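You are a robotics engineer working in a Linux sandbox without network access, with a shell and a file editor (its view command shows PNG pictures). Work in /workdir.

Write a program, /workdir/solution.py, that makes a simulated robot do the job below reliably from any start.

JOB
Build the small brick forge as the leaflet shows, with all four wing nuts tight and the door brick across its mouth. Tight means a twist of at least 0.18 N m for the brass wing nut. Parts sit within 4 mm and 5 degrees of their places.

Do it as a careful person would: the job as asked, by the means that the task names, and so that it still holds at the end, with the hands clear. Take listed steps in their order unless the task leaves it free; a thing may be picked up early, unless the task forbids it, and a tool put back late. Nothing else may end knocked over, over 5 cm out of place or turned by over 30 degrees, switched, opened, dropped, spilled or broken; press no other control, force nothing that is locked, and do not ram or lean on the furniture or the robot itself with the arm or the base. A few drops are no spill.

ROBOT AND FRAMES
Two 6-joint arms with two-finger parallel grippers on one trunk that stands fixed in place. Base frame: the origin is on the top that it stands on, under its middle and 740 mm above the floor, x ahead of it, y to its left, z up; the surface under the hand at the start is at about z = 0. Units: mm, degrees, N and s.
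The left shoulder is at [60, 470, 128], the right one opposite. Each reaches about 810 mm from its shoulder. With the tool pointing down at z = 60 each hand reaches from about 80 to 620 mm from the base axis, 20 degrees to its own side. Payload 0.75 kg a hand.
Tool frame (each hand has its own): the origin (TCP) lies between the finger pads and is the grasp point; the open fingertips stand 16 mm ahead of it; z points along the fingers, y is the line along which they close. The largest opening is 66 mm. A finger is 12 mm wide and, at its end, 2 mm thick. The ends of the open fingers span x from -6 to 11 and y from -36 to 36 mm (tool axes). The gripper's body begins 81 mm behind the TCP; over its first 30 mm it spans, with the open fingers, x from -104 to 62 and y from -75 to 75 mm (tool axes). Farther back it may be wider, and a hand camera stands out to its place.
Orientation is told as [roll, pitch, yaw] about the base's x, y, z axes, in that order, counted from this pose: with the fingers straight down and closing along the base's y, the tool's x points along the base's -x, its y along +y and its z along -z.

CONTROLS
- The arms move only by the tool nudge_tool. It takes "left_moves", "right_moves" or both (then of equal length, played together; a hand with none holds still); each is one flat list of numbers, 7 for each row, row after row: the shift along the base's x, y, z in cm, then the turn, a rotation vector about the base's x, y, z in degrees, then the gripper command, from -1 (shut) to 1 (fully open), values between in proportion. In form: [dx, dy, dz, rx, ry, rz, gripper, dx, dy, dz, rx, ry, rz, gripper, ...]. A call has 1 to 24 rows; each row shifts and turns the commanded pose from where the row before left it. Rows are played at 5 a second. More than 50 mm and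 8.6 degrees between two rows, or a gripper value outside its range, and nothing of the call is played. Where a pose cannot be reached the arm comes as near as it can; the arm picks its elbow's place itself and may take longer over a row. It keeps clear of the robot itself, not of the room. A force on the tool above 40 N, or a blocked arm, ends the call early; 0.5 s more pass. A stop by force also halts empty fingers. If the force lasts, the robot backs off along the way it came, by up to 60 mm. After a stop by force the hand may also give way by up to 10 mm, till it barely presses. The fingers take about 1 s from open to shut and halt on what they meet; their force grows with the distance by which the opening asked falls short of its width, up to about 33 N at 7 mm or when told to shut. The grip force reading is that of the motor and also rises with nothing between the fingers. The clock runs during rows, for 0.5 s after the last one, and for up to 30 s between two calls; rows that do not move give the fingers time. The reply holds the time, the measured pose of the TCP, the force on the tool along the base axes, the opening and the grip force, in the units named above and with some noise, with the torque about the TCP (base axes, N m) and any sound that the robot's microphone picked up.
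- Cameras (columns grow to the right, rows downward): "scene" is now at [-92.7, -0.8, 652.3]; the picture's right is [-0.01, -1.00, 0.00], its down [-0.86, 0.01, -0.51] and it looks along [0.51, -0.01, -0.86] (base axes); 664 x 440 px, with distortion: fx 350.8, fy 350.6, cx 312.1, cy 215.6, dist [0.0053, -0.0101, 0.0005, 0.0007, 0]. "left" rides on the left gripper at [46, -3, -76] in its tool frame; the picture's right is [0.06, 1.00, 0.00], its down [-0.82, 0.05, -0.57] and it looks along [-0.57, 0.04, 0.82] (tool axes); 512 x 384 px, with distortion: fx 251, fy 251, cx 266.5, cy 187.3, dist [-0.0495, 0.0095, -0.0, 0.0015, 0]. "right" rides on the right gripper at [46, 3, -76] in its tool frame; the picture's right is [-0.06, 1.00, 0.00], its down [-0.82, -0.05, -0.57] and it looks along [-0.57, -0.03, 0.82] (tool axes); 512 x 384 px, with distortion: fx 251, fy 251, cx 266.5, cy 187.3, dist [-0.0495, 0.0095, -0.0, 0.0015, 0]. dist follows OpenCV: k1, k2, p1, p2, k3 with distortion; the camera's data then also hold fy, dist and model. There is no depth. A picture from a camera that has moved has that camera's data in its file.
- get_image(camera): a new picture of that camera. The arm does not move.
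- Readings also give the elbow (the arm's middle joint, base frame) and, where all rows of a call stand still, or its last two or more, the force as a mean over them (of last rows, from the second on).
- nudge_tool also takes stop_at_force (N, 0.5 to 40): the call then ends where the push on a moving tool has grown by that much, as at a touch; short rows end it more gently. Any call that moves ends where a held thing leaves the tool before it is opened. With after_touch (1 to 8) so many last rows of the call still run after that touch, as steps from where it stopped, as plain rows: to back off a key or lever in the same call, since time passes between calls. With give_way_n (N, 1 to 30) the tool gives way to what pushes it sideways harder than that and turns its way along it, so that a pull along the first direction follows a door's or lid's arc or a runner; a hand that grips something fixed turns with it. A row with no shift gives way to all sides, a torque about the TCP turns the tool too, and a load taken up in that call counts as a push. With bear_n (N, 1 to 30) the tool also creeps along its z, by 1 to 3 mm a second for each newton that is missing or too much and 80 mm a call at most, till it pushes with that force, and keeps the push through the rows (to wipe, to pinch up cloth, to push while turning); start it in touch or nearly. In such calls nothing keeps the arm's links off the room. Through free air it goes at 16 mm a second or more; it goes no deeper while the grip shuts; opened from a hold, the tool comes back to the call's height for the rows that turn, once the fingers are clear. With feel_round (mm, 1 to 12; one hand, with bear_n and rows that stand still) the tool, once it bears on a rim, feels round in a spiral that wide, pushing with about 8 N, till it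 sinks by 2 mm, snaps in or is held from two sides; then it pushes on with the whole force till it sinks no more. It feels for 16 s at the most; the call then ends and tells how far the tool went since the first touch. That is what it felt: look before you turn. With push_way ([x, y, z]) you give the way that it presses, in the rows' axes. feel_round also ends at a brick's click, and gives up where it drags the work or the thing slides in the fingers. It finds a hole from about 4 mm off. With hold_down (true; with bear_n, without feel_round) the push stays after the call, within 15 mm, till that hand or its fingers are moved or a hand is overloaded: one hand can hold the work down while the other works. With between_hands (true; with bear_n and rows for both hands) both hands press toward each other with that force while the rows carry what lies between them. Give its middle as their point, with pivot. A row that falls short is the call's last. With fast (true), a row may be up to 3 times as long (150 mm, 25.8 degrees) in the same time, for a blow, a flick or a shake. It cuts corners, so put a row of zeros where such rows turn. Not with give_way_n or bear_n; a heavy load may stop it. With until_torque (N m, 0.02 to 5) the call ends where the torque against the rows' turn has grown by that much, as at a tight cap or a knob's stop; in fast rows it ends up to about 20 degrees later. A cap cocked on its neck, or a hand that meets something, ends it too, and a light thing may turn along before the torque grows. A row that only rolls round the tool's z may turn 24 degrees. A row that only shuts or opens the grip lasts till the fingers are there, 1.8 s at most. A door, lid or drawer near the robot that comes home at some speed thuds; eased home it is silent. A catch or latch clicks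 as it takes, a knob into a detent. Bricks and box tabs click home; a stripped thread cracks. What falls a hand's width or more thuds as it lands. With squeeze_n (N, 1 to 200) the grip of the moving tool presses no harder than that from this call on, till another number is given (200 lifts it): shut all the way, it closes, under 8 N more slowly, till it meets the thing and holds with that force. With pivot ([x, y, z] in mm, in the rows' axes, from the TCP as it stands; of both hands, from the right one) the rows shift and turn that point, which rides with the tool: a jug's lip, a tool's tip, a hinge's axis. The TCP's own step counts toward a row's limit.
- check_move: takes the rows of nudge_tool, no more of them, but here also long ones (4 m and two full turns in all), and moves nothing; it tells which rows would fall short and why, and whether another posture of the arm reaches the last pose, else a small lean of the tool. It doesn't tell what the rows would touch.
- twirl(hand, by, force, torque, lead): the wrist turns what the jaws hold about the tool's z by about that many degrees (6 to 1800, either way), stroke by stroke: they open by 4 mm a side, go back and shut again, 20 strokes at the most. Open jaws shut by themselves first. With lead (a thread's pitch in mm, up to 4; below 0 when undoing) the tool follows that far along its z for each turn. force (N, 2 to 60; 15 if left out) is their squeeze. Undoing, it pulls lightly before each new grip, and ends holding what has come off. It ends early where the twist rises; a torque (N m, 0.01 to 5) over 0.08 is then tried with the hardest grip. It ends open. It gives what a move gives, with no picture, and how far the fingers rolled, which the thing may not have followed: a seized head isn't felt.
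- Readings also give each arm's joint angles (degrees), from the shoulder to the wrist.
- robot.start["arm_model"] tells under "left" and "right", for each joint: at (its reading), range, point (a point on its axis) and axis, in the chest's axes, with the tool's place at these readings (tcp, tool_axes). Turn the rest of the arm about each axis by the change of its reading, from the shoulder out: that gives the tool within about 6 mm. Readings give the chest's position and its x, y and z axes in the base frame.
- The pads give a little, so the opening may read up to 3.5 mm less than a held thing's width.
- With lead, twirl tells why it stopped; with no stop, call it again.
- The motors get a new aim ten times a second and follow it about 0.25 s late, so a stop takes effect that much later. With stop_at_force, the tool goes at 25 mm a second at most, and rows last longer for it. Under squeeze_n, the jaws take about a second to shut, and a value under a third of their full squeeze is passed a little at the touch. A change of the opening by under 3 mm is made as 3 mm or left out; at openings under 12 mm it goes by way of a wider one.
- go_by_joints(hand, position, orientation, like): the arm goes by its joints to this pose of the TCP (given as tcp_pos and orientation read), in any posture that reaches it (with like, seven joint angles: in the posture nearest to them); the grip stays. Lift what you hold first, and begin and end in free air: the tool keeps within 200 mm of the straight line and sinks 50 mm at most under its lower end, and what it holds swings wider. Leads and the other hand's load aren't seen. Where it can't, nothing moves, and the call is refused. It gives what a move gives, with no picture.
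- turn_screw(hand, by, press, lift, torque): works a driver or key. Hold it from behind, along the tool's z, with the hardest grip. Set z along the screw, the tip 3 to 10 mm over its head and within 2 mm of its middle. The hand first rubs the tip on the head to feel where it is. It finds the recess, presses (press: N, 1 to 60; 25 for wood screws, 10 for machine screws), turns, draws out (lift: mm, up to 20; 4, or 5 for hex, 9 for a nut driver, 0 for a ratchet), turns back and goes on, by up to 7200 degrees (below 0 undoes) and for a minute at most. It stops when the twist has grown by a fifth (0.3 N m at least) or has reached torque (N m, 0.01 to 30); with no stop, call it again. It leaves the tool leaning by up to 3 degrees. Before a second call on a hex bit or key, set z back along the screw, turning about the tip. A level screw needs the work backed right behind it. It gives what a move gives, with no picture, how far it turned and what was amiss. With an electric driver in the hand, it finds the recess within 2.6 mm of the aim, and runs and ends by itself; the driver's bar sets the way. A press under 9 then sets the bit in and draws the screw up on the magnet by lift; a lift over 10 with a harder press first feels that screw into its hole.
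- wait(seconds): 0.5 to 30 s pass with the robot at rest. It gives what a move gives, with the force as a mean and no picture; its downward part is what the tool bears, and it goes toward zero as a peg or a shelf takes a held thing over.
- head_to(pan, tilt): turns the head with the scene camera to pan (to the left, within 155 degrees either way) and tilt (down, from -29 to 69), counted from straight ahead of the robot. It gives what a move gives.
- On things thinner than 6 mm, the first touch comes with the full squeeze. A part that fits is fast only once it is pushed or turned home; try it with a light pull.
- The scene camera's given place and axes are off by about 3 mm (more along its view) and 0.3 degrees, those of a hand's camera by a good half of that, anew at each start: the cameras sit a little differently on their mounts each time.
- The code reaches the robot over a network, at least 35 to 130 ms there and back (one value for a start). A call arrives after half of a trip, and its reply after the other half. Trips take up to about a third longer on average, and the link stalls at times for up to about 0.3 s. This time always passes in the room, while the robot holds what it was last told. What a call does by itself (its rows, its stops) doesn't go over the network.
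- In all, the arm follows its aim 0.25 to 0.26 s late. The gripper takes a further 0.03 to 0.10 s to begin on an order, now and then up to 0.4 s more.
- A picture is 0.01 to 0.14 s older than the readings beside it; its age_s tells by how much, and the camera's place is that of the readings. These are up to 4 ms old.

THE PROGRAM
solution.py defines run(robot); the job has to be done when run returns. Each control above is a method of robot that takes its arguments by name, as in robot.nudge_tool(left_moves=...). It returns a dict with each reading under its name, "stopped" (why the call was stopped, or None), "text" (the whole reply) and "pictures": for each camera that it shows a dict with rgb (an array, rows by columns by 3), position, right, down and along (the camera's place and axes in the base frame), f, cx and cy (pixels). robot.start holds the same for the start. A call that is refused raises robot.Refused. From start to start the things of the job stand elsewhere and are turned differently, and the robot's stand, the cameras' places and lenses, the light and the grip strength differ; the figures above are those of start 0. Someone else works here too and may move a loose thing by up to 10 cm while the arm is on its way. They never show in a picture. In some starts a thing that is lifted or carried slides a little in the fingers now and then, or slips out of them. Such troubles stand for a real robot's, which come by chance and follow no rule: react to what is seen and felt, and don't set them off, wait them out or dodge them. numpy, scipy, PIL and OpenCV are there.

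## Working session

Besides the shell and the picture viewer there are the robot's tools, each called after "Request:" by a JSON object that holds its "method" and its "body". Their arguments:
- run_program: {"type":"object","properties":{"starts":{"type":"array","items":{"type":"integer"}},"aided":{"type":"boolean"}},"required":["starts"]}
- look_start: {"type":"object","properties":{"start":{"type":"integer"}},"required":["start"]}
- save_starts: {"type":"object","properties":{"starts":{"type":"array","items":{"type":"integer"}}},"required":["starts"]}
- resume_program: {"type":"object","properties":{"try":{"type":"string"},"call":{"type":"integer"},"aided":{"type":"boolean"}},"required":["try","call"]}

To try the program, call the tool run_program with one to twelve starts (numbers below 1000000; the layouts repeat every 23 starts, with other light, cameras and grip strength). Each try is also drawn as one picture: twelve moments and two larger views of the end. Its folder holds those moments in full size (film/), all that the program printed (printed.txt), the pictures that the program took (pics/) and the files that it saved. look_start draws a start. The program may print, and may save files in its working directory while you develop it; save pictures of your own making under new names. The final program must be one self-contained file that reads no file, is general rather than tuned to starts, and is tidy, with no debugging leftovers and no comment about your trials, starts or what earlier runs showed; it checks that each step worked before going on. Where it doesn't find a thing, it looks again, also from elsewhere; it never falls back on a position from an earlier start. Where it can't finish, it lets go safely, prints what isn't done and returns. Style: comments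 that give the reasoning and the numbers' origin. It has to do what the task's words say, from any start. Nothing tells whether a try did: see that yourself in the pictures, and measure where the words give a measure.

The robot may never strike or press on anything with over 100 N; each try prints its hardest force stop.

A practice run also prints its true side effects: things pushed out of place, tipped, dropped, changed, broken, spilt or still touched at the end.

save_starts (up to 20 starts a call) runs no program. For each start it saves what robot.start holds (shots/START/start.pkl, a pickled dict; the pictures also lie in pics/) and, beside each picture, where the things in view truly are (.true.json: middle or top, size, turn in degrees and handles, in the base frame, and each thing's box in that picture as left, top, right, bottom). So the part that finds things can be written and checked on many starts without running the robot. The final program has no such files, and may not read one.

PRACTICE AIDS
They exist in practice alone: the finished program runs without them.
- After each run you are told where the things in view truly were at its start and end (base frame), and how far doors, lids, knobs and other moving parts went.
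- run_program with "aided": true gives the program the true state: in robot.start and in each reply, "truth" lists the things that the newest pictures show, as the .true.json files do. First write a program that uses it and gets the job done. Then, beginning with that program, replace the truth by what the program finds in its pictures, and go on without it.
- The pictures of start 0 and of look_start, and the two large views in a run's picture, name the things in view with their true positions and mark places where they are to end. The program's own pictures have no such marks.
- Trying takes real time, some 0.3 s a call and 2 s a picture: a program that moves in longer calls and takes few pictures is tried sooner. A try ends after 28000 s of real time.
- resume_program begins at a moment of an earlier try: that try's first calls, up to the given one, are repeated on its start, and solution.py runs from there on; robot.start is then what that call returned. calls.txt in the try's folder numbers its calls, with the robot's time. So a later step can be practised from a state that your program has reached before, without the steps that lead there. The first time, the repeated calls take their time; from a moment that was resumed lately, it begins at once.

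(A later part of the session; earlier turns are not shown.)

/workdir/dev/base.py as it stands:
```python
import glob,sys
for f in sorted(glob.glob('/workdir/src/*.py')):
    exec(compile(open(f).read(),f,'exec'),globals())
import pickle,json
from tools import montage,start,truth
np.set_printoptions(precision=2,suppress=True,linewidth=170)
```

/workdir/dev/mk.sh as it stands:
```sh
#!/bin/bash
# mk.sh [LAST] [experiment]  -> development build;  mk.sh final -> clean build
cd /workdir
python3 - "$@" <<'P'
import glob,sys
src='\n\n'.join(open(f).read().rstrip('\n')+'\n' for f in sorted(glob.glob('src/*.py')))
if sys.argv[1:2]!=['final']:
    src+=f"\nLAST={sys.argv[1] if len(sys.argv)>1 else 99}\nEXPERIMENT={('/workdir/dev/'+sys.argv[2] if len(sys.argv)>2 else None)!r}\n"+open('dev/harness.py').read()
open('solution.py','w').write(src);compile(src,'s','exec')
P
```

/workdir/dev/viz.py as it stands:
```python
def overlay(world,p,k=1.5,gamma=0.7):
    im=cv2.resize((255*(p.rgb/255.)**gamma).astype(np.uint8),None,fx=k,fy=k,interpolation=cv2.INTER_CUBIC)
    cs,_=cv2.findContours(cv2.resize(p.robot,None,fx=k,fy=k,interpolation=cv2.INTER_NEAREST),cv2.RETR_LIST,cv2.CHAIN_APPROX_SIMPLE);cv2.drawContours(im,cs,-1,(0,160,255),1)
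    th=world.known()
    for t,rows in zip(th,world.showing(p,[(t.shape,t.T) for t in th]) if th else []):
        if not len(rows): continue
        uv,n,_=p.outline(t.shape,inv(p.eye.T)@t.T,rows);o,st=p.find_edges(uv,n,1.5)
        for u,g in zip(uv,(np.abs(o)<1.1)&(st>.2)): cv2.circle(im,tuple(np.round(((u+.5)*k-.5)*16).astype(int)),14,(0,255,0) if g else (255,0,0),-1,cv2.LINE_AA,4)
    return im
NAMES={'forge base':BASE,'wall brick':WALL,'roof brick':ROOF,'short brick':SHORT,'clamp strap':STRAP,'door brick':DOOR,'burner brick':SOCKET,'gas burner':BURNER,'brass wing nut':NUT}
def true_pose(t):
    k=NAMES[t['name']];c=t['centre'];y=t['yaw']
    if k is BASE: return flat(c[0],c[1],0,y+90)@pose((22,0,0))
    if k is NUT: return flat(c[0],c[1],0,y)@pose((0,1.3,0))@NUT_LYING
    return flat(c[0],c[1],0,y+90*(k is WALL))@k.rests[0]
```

```bash
cd /workdir; cat src/60_plan.py
```

```text
# ---------------------------------------------------------------------------
# Planning: grips, chains of pick and place, and paths that keep clear of everything known.
# ---------------------------------------------------------------------------

DOWN = turn(X, 180)  # a tool that points down, its camera towards +x
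RACK = Shape([box((-48, 48), (-30, 30), (-14.5, -2.5), 12)])  # about a strap that lies on it
BERTH = Shape([cone(0, 0, (0, 20), (190, 190), 20)])  # the room that is kept free for a hand to work in
HOVER = 50.0  # how far over its grip a hand stops to look
# Openings: the fingers stand either side of a nut's boss and push its wings, or pass round the wings.
FORK, PAST_WINGS = 17.0, 42.0
FIRST_TURN = 45.0  # a thread takes within 30 degrees

# tool: its pose in the part's frame; width: what the fingers close on; spread: what they must clear on the way.
Grip = collections.namedtuple("Grip", "tool width spread cost")
# tool: the pose of the hand; opening: of the fingers there; drop: how far the part is let go over its place.
Stop = collections.namedtuple("Stop", "arm grip tool opening drop cost")
# A place in the forge or on the table. gate: the height over it from which the part has to be lined up,
# or 0 for a part that is nearly there already.
Goal = collections.namedtuple("Goal", "T gate final")
# A push with shut fingers: the hand's pose before it, the stroke, and where the part is expected to end.
Shove = collections.namedtuple("Shove", "arm tool stroke outcome")


def grip_at(point, heading, lean, depth):
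    """A tool over a point, which lies depth mm ahead of the TCP. It leans about the line of closing,
    towards its camera if lean is positive."""
    return pose(point) @ turn(Z, heading) @ turn(Y, lean) @ DOWN @ pose((0, 0, -depth))


def astride(foot, R, clear=3.5):
    """A tool with the axes R whose fingers stand round the nut with this foot. Its axis goes through the
    top of the boss; the fingertips reach as low as they can and stay this clear of the strap as they turn."""
    axis = R[:, 2]
    tips = max(foot[2] + 3, STRAP_TOP + clear + 12.5 * norm(axis[:2]))
    return pose(foot + 8 * Z + axis * (tips - foot[2] - 8) / axis[2], R) @ pose(-TIPS)


def is_lying(kind, T):
    return abs(T[2, 2]) < 0.7 if kind is not NUT else T[2, 2] < 0.7


def is_askew(arm):
    """A nut that is held by its wing tips and has turned by some degrees goes on turning till it snaps out."""
    return arm.load.kind is NUT and abs(arm.load.local[1, 0]) < math.cos(6 * DEG)


@functools.lru_cache(None)
def grips(kind, lying):
    """The ways to hold a part. Upright costs least; a lean brings the wrist nearer to the shoulder."""
    found = []
    if kind is NUT and lying:
        # By the wing tips, with the lower corner of the fingertips down on the table; a finger between the
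        # wings would wedge there. Where nothing else reaches, the fingers may stand a little askew.
        for heading, skew_by, lean in itertools.product((90, -90), (0, 12, -12), (0, 12, -12, 25, -25, 38, -38, 44, -44, 54, -54)):
            T = grip_at(move(NUT_LYING, (0, 0, 12)), heading + skew_by, lean, 13.5) @ pose((-2.5 * math.sin(lean * DEG), 0, 0))
            T = raised(T, 0.3 - move(T, [(6, 0, 16), (-6, 0, 16)])[:, 2].min())
            cost = abs(lean) / 40 + (heading < 0) * 0.5 + (abs(lean) > 50) + abs(skew_by) / 3
            found.append(Grip(inv(NUT_LYING) @ T, 33, 33, cost))
    elif kind is NUT:
        # The pads cover the last 11 mm of the fingers; a wing tip that rides on their rear edge tilts the nut.
        found = [Grip(grip_at((0, 0, 12), heading, lean, 12), 33, 33, abs(lean) / 8)
                 for heading in (90, -90) for lean in (0, -8, 8, -16, 16, -24, 24)]
    elif kind is BURNER:  # by the tube between collar and bell, with the camera above so that it sees the foot
        found = [Grip(grip_at((0, 0, 79), heading, lean, 9.5), 21, 38, (lean + 60) ** 2 / 100)
                 for heading in range(0, 360, 15) for lean in (-60, -52, -68)]
    elif kind is DOOR:  # by the knob
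        found = [Grip(grip_at((0, 0, 67), heading, lean, 9), 18.8, 18.8, abs(lean) / 25 + (lean > 0) * 0.5 + (heading % 180 != 90) * 0.3)
                 for heading in range(0, 360, 15) for lean in (0, -20, 20, -35, 35, -50, -62, 62, 72)]
    elif lying:  # a brick on its side is taken near its upper edge, so that it can be tipped
        _, width, height = kind.shape.high - kind.shape.low
        found = [Grip(inv(kind.rests[1]) @ grip_at((0, 0, width - 8), heading, lean, 8), height, height, abs(lean) / 20)
                 for heading in (0, 180) for lean in (0, -15, 15, -30, 30)]
    else:
        _, width, height = kind.shape.high - kind.shape.low
        # A part with holes is held off its middle, so that the camera looks straight down the nearer hole.
        aside = {WALL: 14, ROOF: 20, STRAP: 18}.get(kind, 0)
        # The fingertips end this far under the top: as low as the neighbours in the forge allow.
        sunk = {WALL: (24, 18), SHORT: (22, 15, 10), SOCKET: (19,), STRAP: (7.5, 4.6)}.get(kind, (24,))
        depth = 13 if kind is STRAP else 8
        for heading, lean, tips in itertools.product((0, 180), (0, -8, 8, -12, 12, -17, 17, -25, 25, -35, 35, -45), sunk):
            T = turn(Z, heading) @ grip_at((aside, 0, height / 2 - tips + 16 - depth), 0, lean, depth)
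            if kind is STRAP:
                T = raised(T, height / 2 - tips - move(T, [(6, 0, 16), (-6, 0, 16)])[:, 2].min())
            found.append(Grip(T, width, width, abs(lean) / (8 if kind is STRAP else 20) + (lean > 0) * 0.3 + (sunk[0] - tips) / 4))
    return sorted(found, key=lambda grip: grip.cost)


def forge_goal(kind, T):
    """The goal for a part whose place is T, with what stands in its way: rods, neighbours or the lip."""
    foot = T[2, 3] + kind.shape.low[2]
    top = {SHORT: foot + 32, SOCKET: 134, BURNER: 158, DOOR: 46}.get(kind, ROD_TOP)
    return Goal(T, top - foot, True)


class Planner:
    def __init__(self, world):
        self.world = world
        self.mishaps = []  # (arm, pose of its tool) where something went wrong

    def obstacles(self, *but):
        found = [(t.shape, t.T) for t in self.world.known() if t not in but and t.parent not in self.world.arms]
        # A burner that was lost from sight may still stand there.
        found += [(t.shape, t.last_seen) for t in self.world.things if t.kind is BURNER and t.local is None and t.last_seen is not None]
        return found + [(RACK, T) for T in self.world.rack if not any(t.kind is STRAP for t in but)] + [(FIXTURES, np.eye(4))]

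    def room(self, arm, q, opening, obstacles, enough, load=None, table=True):
        """The least distance of the hand, the forearm and a load (shape, pose in the hand) from the obstacles."""
        T = arm.tool_at(q)
        hand = gripper(round(opening))
        bodies = [(hand, T)] + ([(load[0], T @ load[1])] if load else [])
        room = enough
        for shape, at in bodies:
            heights = move(at, shape.corners)[:, 2]
            if not table and heights.min() > -0.1:  # the fingertips may just reach it
                heights = heights[shape.corners[:, 2] < -70] - 3
            room = min(room, heights.min())
            for other in obstacles:
                room = min(room, clearance(shape, at, *other, enough))
        balls = arm.balls(q)[3:]
        room = min(room, balls[:, 2].min() - 45)
        for shape, at in obstacles:
            if norm(balls - move(at, shape.middle), axis=1).min() < shape.radius + 45 + enough:
                room = min(room, shape.distance(move(inv(at), balls)).min() - 45)
        return room

    def within(self, arm, T):
        """A quick test of whether the wrist can be near this pose at all."""
        return norm(T[:3, 3] - HAND * T[:3, 2] - arm.shoulder) < 612

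    def strain(self, *postures):
        """A cost for working near the end of a joint's range, where there is little room to correct."""
        return max(np.clip(1 - np.minimum(q - LOW, HIGH - q) / [10, 8, 16, 20, 14, 15], 0, 1).sum() for q in postures) * 2

    def risk(self, arm, tool):
        """A cost for each time that something went wrong with the hand at about this pose, and for
        coming near the robot itself, which stops its hands up to 28 mm short of its body."""
        crowding = max(0, 28 - clearance(gripper(40), tool, FIXTURES, np.eye(4), 28))
        return crowding / 3 + 2 * sum(other is arm and max(gap(tool, T)) < 15 for other, T in self.mishaps)

    def take_hold(self, arm, kind, T, grip, obstacles):
        """The stop at which an arm can take a part at T with this grip, or None."""
        tool = T @ grip.tool
        postures = self.within(arm, raised(tool, 20)) and [arm.reach(raised(tool, h)) for h in (0, HOVER - 15)]
        if not postures or any(q is None for q in postures):
            return None
        for penalty, extra in ((0, 20), (0.3, 12), (1.0, 7)):
            opening = min(OPEN, grip.spread + extra)
            if self.room(arm, postures[0], opening, obstacles, 8, table=False) > (5 if extra > 7 else 1.5):
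                on_the_way = min(self.room(arm, q, opening, obstacles, 8) for q in (arm.angles_for(raised(tool, 17)), postures[1]))
                if on_the_way > (3 if extra > 7 else 1.2):
                    cost = grip.cost + penalty + 6 * (on_the_way <= 3)
                    return Stop(arm, grip, tool, opening, 0, cost + self.strain(*postures) + self.risk(arm, tool))
        return None

    def set_in(self, arm, kind, goal, grip, obstacles, margin=2.4):
        """The stop at which an arm with this grip can let go of a part at a goal, or None."""
        tool = goal.T @ grip.tool
        entry = self.entry(kind, goal, tool)
        postures = self.within(arm, entry) and [arm.reach(tool), arm.reach(entry)]
        if postures and kind is NUT and goal.final:
            postures.append(arm.reach(about(goal.T, -FIRST_TURN - 5 * margin) @ raised(tool, goal.gate)))
        if not postures or any(q is None for q in postures):
            return None
        opening = min(OPEN, grip.spread + (7 if kind is DOOR else 9))
        if kind is DOOR and margin < 2:  # at a pinch the opening fingers may brush the roof, which is clamped by then
            margin -= 1.2
        # Where the hand would meet the rods, or its fingertips what lies under a strap, it lets go a little early.
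        most = {WALL: 15, SHORT: 15, STRAP: 9}.get(kind, 0) if goal.final else 13
        for drop in (0, *range(3, most + 1, 2)):
            q = arm.reach(raised(tool, drop))
            if q is not None and self.room(arm, q, opening, obstacles, 8, table=False) > margin + (0 if goal.final else 3.6):
                way = [arm.angles_for(raised(tool, h)) for h in np.linspace(drop, entry[2, 3] - tool[2, 3], 4)[1:]]
                if min(self.room(arm, q, opening, obstacles, 8) for q in way) > margin:
                    cost = drop / (10 if kind in (WALL, STRAP) else 3 if goal.final else 1)
                    return Stop(arm, grip, tool, opening, drop, cost + self.strain(*postures) + self.risk(arm, tool))
        return None

    def entry(self, kind, goal, tool):
        """Where the way in begins: over everything that the part has to pass."""
        if kind is DOOR and goal.final:
            return pose(-18 * self.world.base.T[:3, 0]) @ raised(tool, 30)
        return raised(tool, goal.gate + (12 if kind in (NUT, SHORT) else 32 if kind is SOCKET and goal.final else 18))

    def turned(self, kind, goal):
        """The goal in each turn of the part that comes to the same."""
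        if not goal.final:
            return [goal]
        angles = range(0, 360, 15) if kind in (NUT, BURNER) else (0, 180)
        return [goal._replace(T=goal.T @ turn(Z, angle)) for angle in angles]

    def picks(self, kind, T, obstacles, choices, most=None):
        stops = (self.take_hold(arm, kind, T, grip, obstacles) for arm, grip in choices)
        return sorted(itertools.islice(filter(None, stops), most), key=lambda stop: stop.cost)

    def holds(self, thing, obstacles, most):
        """The better ways to take a part where it lies."""
        choices = [(arm, grip) for grip in grips(thing.kind, is_lying(thing.kind, thing.T)) for arm in self.world.arms]
        return self.picks(thing.kind, thing.T, obstacles, choices, most)

    def effort(self, kind, T, obstacles):
        """The cost of the best way to take a part at T, and 9 at the most."""
        best = 9
        for grip, arm in itertools.product(grips(kind, is_lying(kind, T)), self.world.arms):
            stop = grip.cost < best and self.take_hold(arm, kind, T, grip, obstacles)
            best = min(best, stop.cost) if stop else best
        return best

    def is_awkward(self, thing, *without):
        return not thing.sketchy and self.effort(thing.kind, thing.T, self.obstacles(thing, *without)) > 7

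    def aside(self, thing, reserved):
        """A way to put a part elsewhere on the table, clear of some reserved (shape, pose)."""
        obstacles = self.obstacles(thing)
        return self.relay(thing, self.holds(thing, obstacles, 30), [], obstacles + reserved)

    def endings(self, kind, goal, obstacles, margin=2.4):
        """The better ways to hold a part as it goes to its goal, each as (stop, turn of the goal)."""
        found, tried = [], {}
        for grip, arm in itertools.product(grips(kind, False), self.world.arms):
            if found and grip.cost > 2.5 + min(stop.cost + stop.grip.cost for stop, _ in found):
                break
            stops = []
            for end in self.turned(kind, goal):
                key = arm, tuple(np.round(end.T @ grip.tool, 2).ravel())  # other grips and turns give the same pose
                if key not in tried:
                    tried[key] = self.set_in(arm, kind, end, grip, obstacles, margin)
                if tried[key]:
                    stops.append((tried[key]._replace(grip=grip), end))
            found += sorted(stops, key=lambda pair: pair[0].cost)[:1]
        return found

    def route(self, thing, goal):
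        """The first pick and place of the cheapest way to bring a part to its goal: (cost, pick, goal, place)."""
        kind, obstacles = thing.kind, self.obstacles(thing)
        endings = self.endings(kind, goal, obstacles) or self.endings(kind, goal, obstacles, 1.2)
        onward = [(stop.arm, stop.grip, stop.cost) for stop, _ in endings]
        if thing.parent in self.world.arms:
            pick = self.as_held(thing.parent)
            direct = [(place.cost, pick, end, place) for end in self.turned(kind, goal)
                      for place in [self.set_in(pick.arm, kind, end, pick.grip, obstacles, 0.6)] if place]
            if direct and not is_askew(pick.arm) and thing.failures % 3 != 2:  # a grip that has failed twice is changed
                return min(direct, key=lambda way: way[0])
            return self.relay(thing, [pick], onward, obstacles)
        if not endings:
            return None
        lying = is_lying(kind, thing.T)
        direct = [(pick.cost + place.cost, pick, end, place) for place, end in ([] if lying and kind.righted is not None else endings)
                  for pick in self.picks(kind, thing.T, obstacles, [(place.arm, place.grip)])]
        best = min(direct, key=lambda way: way[0], default=None)
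        if best and best[0] < 3 + min(grip.cost + cost for _, grip, cost in onward):
            return best
        relay = self.relay(thing, self.holds(thing, obstacles, 30), onward, obstacles)
        return min(filter(None, (best, relay)), key=lambda way: way[0], default=None)

    def touch_up(self, thing, goal):
        """A way, like that of route, to shift a part that sits just beside its place without taking it out."""
        end = min(self.turned(thing.kind, goal), key=lambda end: gap(end.T, thing.T)[1])._replace(gate=0)
        if thing.kind not in UNGUIDED or thing.parent is not self.world.base or max(gap(end.T, thing.T)) > 15:
            return None
        obstacles = self.obstacles(thing)
        ways = [(pick.cost + place.cost + place.drop, pick, end, place) for pick in self.holds(thing, obstacles, 30)
                for place in [self.set_in(pick.arm, thing.kind, end, pick.grip, obstacles, 1.2)] if place]
        return min(ways, key=lambda way: way[0], default=None)

    def as_held(self, arm):
        return Stop(arm, arm.grip._replace(tool=inv(arm.load.local)), arm.T, 0, 0, 0)

    def relay(self, thing, picks, onward, obstacles):
        """A way to stand a part on the table for another grip. One that lies is taken with the hand leaning
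        one way and let go with the opposite lean; where there is no room for that, it is first laid down elsewhere."""
        def from_above(T, grip):
            return T is not None and (T @ grip.tool)[2, 2] < (-0.25 if kind is DOOR else -0.4)
        kind, arms = thing.kind, self.world.arms
        if not onward or thing.parent in arms or is_lying(kind, thing.T):
            onward = onward + [(arm, grip, 2) for arm in arms for grip in grips(kind, False)[:2]]
        ways = [(kind.upright, kind.upright, onward), (kind.righted, kind.upright, onward)]
        if kind.righted is not None:
            lying, to_go = kind.rests[kind is not NUT], 3.5 + min(grip.cost + cost for _, grip, cost in onward)
            ways.append((raised(lying, 1), lying, [(arm, grip, to_go) for arm in arms for grip in grips(kind, True)
                                                   if from_above(kind.righted, grip) and any(arm is pick.arm for pick in picks)]))
        best = None
        for let_go, rest, later in ways:
            ready = [pick for pick in picks if from_above(let_go, pick.grip)]
            if ready and (best is None or best[1].cost > ready[0].cost + 2):
                way = self.by_way_of_table(kind, thing.T, ready, let_go, rest, later, obstacles)
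                best = min(filter(None, (best, way)), key=lambda way: way[0], default=None)
        return best

    def fork(self, nut):
        """The arm and the tool's axes for screwing a nut down, leaning no more than the reach calls for."""
        rod, ways = np.r_[nut.T[:2, 3], ROD_TOP], []
        obstacles = self.obstacles(nut, *(thing for thing in self.world.forge() if thing.kind is not NUT))
        for arm, lean, aside in itertools.product(self.world.arms, range(0, 28, 2), (0, 30, -30)):
            T = grip_at(rod, heading_of(rod - arm.shoulder) + aside, -lean, 16)
            q = np.r_[arm.angles_for(T)[:5], 0]
            if (q > LOW).all() and (q < HIGH).all():
                cost = lean / 10 + abs(aside) / 60 + np.clip((44 - q[2]) / 12, 0, 3)
                ways.append((cost + self.strain(q) + self.risk(arm, pose(rod)), arm, q))
        for _, arm, q in sorted(ways, key=lambda way: way[0]):
            if all(self.room(arm, np.r_[q[:5], roll], PAST_WINGS, obstacles, 12) > 10 for roll in range(-160, 121, 20)):
                return arm, arm.tool_at(q)[:3, :3]
        raise Trouble("no hand has room to turn the wing nut")

    def shove(self, thing):
        """The best of many pushes that move and turn a part, which no hand can take, till one can."""
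        kind, random, obstacles = thing.kind, self.world.random, self.obstacles(thing)
        shape, hand = kind.shape, gripper(0)
        skin = move(thing.T, shape.skin)
        middle = move(thing.T, kind.core.mean(0))
        before = [min(12, clearance(shape, thing.T, *other, 12) - 0.5) for other in obstacles]
        found = []
        for _ in range(4000):
            arm, way = self.world.arms[random.integers(2)], rot(Z * random.uniform(-math.pi, math.pi))[:, 0]
            across, length = np.cross(Z, way), random.uniform(20, 60 if kind is NUT else 90)
            line = middle + across * random.uniform(-0.8, 0.8) * ((skin - middle) @ across).max() - np.outer(np.arange(shape.radius, 0, -1), way)
            inside = shape.distance(move(inv(thing.T), line))
            first = (inside < 1).argmax()
            if inside[first] >= 1 or (kind is not NUT and inside[first - 1] - inside[first] < 0.85):
                continue  # it would miss, or slide along a face that it meets at over 30 degrees
            touch = line[first]
            lean = random.uniform(-45, 45)
            tool = grip_at(touch, random.uniform(0, 360), lean, 16)
            tool = raised(tool, max(1.5, middle[2] - 6) - move(tool, hand.corners)[:, 2].min())
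            if not self.within(arm, raised(tool, 30)):
                continue
            # The leaning fingers overhang their tips, and touch that much sooner.
            back = next((b for b in range(8, 40, 4) if clearance(hand, pose(-b * way) @ tool, shape, thing.T, 6) > 5), None)
            # A part that slides on the table turns as if its friction acted at 0.55 of its radius.
            arm_of_push = (touch - middle) * [1, 1, 0]
            angle = np.cross(arm_of_push, way)[2] * length / ((0.55 * shape.radius) ** 2 + arm_of_push @ arm_of_push) / DEG
            if back is None or abs(angle) > 50:
                continue
            tool, stroke = pose(-back * way) @ tool, way * (length + 6)
            postures = [arm.reach(pose(stroke * s + Z * h) @ tool) for s, h in ((0, 0), (0.5, 0), (1, 0), (0, 40), (1, 40))]
            if any(q is None for q in postures) or any(self.room(arm, q, 0, obstacles, 8, table=False) < 5 for q in postures):
                continue
            stages = [pose(way * length * s) @ about(pose(touch), angle * s) @ thing.T for s in (0.3, 0.6, 1)]
            if any(clearance(shape, T, *other, 12) < least for T in stages for other, least in zip(obstacles, before)):
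                continue
            outcomes = [about(stages[-1], miss) @ stages[-1] for miss in np.array([-1, 0, 1]) * (30 if kind is NUT else 12)]
            cost = sum(self.effort(kind, T, obstacles) for T in outcomes) / 3
            cost += max(0, min(norm(stages[-1][:3, 3] - a.shoulder) for a in self.world.arms) - 550) / 25
            found.append((cost + length / 100 + back / 10 + self.strain(*postures) + self.risk(arm, tool), Shove(arm, tool, stroke, stages[-1])))
            if len(found) == 50:
                break
        return min(found, key=lambda pair: pair[0])[1] if found else None

    def spots(self):
        """Poses on the table in random order."""
        for _ in range(6000):
            x, y, yaw = self.world.random.uniform((70, -420, -180), (560, 420, 180))
            if self.world.random.random() < 0.6:  # both arms reach only the strip along the middle
                y /= 2
            yield flat(x, y, 0, yaw)

    def by_way_of_table(self, kind, T, picks, let_go, rest, onward, obstacles):
        """A spot on the table where one of these picks can put the part, for one of the onward grips to take it."""
        onward = sorted(onward, key=lambda choice: choice[1].cost + choice[2])
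        best, tested = None, 0
        for spot in self.spots():
            there, goal = spot @ rest, Goal(spot @ let_go, 8, False)
            givers = [pick for pick in picks if self.within(pick.arm, raised(goal.T @ pick.grip.tool, 45))]
            takers = givers and [choice for choice in onward if self.within(choice[0], raised(there @ choice[1].tool, 50))]
            if not takers:
                continue
            cost = 2 + norm(spot[:2, 3] - T[:2, 3]) / 500
            if best and cost + givers[0].cost + takers[0][1].cost + takers[0][2] > best[0] - 0.1:
                continue
            room = min(clearance(kind.shape, there, *other, 40) for other in obstacles)
            if room < (22 if kind is NUT else 10):
                continue
            cost += (40 - room) / 30
            give = next(((pick, stop) for pick in givers[:8]
                         for stop in [self.set_in(pick.arm, kind, goal, pick.grip, obstacles)] if stop), None)
            take = give and next((stop.cost + more for arm, grip, more in takers[:10]
                                  for stop in [self.take_hold(arm, kind, there, grip, obstacles)] if stop), None)
            if take is not None and (best is None or cost + give[0].cost + give[1].cost + take < best[0]):
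                best = cost + give[0].cost + give[1].cost + take, give[0], goal, give[1]
            tested += 1
            if tested > (60 if best else 400):
                break
        return best

    def path(self, arm, goal, opening):
        """Joint angles that lead from where the arm is to a goal. The door hangs by a ball and
        swings round in the fingers when it is tipped by some 35 degrees, so it is kept level where it can be."""
        way = arm.load and arm.load.kind is DOOR and self.find_path(arm, goal, opening, True)
        way = way or self.find_path(arm, goal, opening, False)
        if not way:
            raise Trouble(f"no clear path for the {arm.side} arm")
        return way

    def find_path(self, arm, goal, opening, level):
        """A path that stays 22 mm clear of everything but at its two ends, or None."""
        obstacles = self.obstacles()
        for other in self.world.arms:
            if other is not arm:
                obstacles.append((gripper(OPEN), other.T))
        load = arm.load and (arm.load.shape, arm.load.local)
        ends = [(arm.tool_at(q)[:3, 3], min(22, self.room(arm, q, opening, obstacles, 22, load)) - 1.5) for q in (arm.q, goal)]

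        def upward(q):
            return chain(q)[0][2, :3]

        def stages(a, b):
            count = math.ceil((np.abs(b - a) * DEG * [550, 550, 400, 220, 220, 120]).sum() / 22) + 1
            if not level:
                return np.linspace(a, b, count)
            return np.array([arm.levelled(q, up) for q, up in zip(np.linspace(a, b, count), np.linspace(upward(a), upward(b), count))])

        def free(a, b, most=22):
            postures = stages(a, b)
            if np.abs(np.diff(postures, axis=0)).max(initial=0) > 20:  # a joint would have to go the other way round
                return False
            for i in sorted(range(len(postures)), key=lambda i: abs(i / len(postures) - 0.5) * 7 % 1):
                here = arm.tool_at(postures[i])[:3, 3]
                need = min([most] + [room + 0.25 * max(0, norm(here - end) - 25) for end, room in ends])
                if self.room(arm, postures[i], opening, obstacles, 22, load) < need - 0.01:
                    return False
            return True

        def through(way):
            return [q for a, b in zip(way, way[1:]) for q in (stages(a, b)[::-4][::-1] if level else [b])]

        def over(q, height):
            """Straight up from q; where the arm is too short for that, the wrist draws in as it rises."""
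            T = raised(arm.tool_at(q), height)
            inward = unit((arm.shoulder - T[:3, 3]) * [1, 1, 0])
            tries = (arm.reach(twisted(T, np.r_[inward * pull, np.cross(Z, inward) * lean * DEG]))
                     for lean, pull in ((0, 0), (5, 0), (10, 0), (16, 0), (22, 10), (25, 40), (25, 90)))
            up = next((up for up in tries if up is not None and up[2] > min(BENT, q[2] + 2)), q)
            return arm.levelled(up, upward(q)) if level else up

        if free(arm.q, goal):
            return through([arm.q, goal])
        starts, finishes = [[arm.q]], [[goal]]
        for height in (30, 60, 95, 135, 180):
            for ways, (_, room) in zip((starts, finishes), ends):
                up = over(ways[0][0], height)
                if free(ways[-1][-1], up, min(room, 10)):
                    ways.append(ways[-1] + [up])
            for a, b in itertools.product(starts[-2:], finishes[-2:]):
                if free(a[-1], b[-1]):
                    return through(a + b[::-1])
        for _ in range(150):
            a, b = (ways[self.world.random.integers(len(ways))] for ways in (starts, finishes))
            via = a[-1] + (b[-1] - a[-1]) * self.world.random.random() + self.world.random.normal(size=6) * [15, 12, 15, 10, 10, 30]
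            via = np.clip(via - [0, 12, 0, 0, 0, 0], LOW + [6, 6, BENT - LOW[2], 6, 10, 6], HIGH - 6)
            via = arm.levelled(via, upward(goal)) if level else via
            if free(a[-1], via) and free(via, b[-1]):
                return through(a + [via] + b[::-1])
        return None
```

```bash
cd /workdir; sleep 45; cat tmp/plan_a.txt tmp/plan_b.txt | cut -c1-300 | tail -30; cat dev/t_plan.py | head -70; pgrep -fa t_plan
```

```text
3 126 wall : [burne]R0(4) [wing ]R0(9)L35(6)L0d13
8 82 
2 92 
19 116 
"""Dry run of the Job's planning on true layouts: picks and places happen at once."""
from base import *
exec(open('viz.py').read())
import time,os
class R:
    Refused=KeyError
    def __init__(s,st): s.start=st
    def get_image(s,camera): return {'pictures':s.start['pictures']}
def lean(T): return round(180-tilt_of(T))
class Dry(Job):
    def glance(s): pass
    def recover(s): raise SystemExit
    def screw_down(s,nut): s.plan.fork(nut)
    def shove(s,th,p):
        s.txt+=f' SHOVE({p.arm.side[0]}{lean(p.tool)} {th.T[:2,3].round()}/{yaw_of(th.T):.0f}->{p.outcome[:2,3].round()}/{yaw_of(p.outcome):.0f}) ';s.world.set(th,p.outcome,spread(1,1))
    def carry(s,th,way):
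        cost,pick,g,pl=way;k=th.kind
        s.txt+=(f' [{k.name[:5]}]' if k is not s.kind else '')+f'{pick.arm.side[0].upper()}{lean(pick.tool)}'+(f'd{pl.drop}' if pl.drop else '')+(f'({cost:.0f})' if cost>3 else '')+('SKEW' if k is NUT and pick.grip.cost>=4 and is_lying(k,th.T) else '')
        s.world.set(th,g.T if g.final or k is not NUT else flat(*g.T[:2,3],0,yaw_of(g.T))@(NUT_LYING if is_lying(NUT,g.T) else NUT_STANDING),spread(1,1),s.world.base if g.final else None);th.built_in=g.final
for n in map(int,sys.argv[1:]):
    job=Dry(R(start(n)));w=job.world;P=job.plan;t0=time.time();rng=np.random.default_rng(n+int(os.environ.get('S',0)))
    for t in truth(n):
        k=NAMES[t['name']];th=[x for x in w.things if x.kind is k and x.local is None]
        if th: w.set(th[0],true_pose(t),spread(1,1))
        if k is STRAP: w.rack.append(th[0].T)
    p=w.take('scene');w.detect(p,[LEAFLET,HOLDER],least=.45);w.spot_nuts(p)
    for t in w.known(NUT):
        if t.sketchy: w.set(t,flat(*t.T[:2,3],0,rng.uniform(0,360))@NUT_LYING,spread(1,1))
    for t in w.things:
        if t.local is None and t.kind not in (LEAFLET,HOLDER):
            ob=P.obstacles();w.set(t,next(s for s in (s@t.kind.rests[0] for s in P.spots()) if s[1,3]<-200 and min(clearance(t.shape,s,*o,40) for o in ob)>35),spread(1,1))
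    for a in w.arms:
        s=1 if a.side=='left' else -1;a.q=a.reach(grip_at((230,s*540,260),180+25*s,0,0))
    out=[]
    for i,(kind,place) in enumerate(STEPS):
        job.txt=kind.name[:5]+':';job.kind=kind
        try: job.step(i)
        except (SystemExit,Trouble):
            th=job.loose(kind)[0];job.txt+=f'FAIL(picks {len(P.holds(th,P.obstacles(th),30))} at {th.T[:3,3].round()} {round(yaw_of(th.T))})';w.set(th,w.base.T@place,spread(1,1),w.base);th.built_in=True
        if not os.environ.get('F') or any(x in job.txt for x in ('FAIL','[')) or job.txt.count('L')+job.txt.count('R')>3: out.append(job.txt)
    print(n,round(time.time()-t0),' '.join(out),flush=True)
```

```bash
cd /workdir; cp -r src tmp/src_v7; echo "{161:{16:(0,0,0)},168:{14:(3,4,0)},170:{3:(8,-6,0)},171:{6:(9,6,0)},173:{8:(10,8,0)}}" > dev/FAULTS; rm -rf tmp/ck/*; df -h /workdir | tail -1; dev/mk.sh
```

```text
/dev/vda        252G  5.4G   76G   7% /
```

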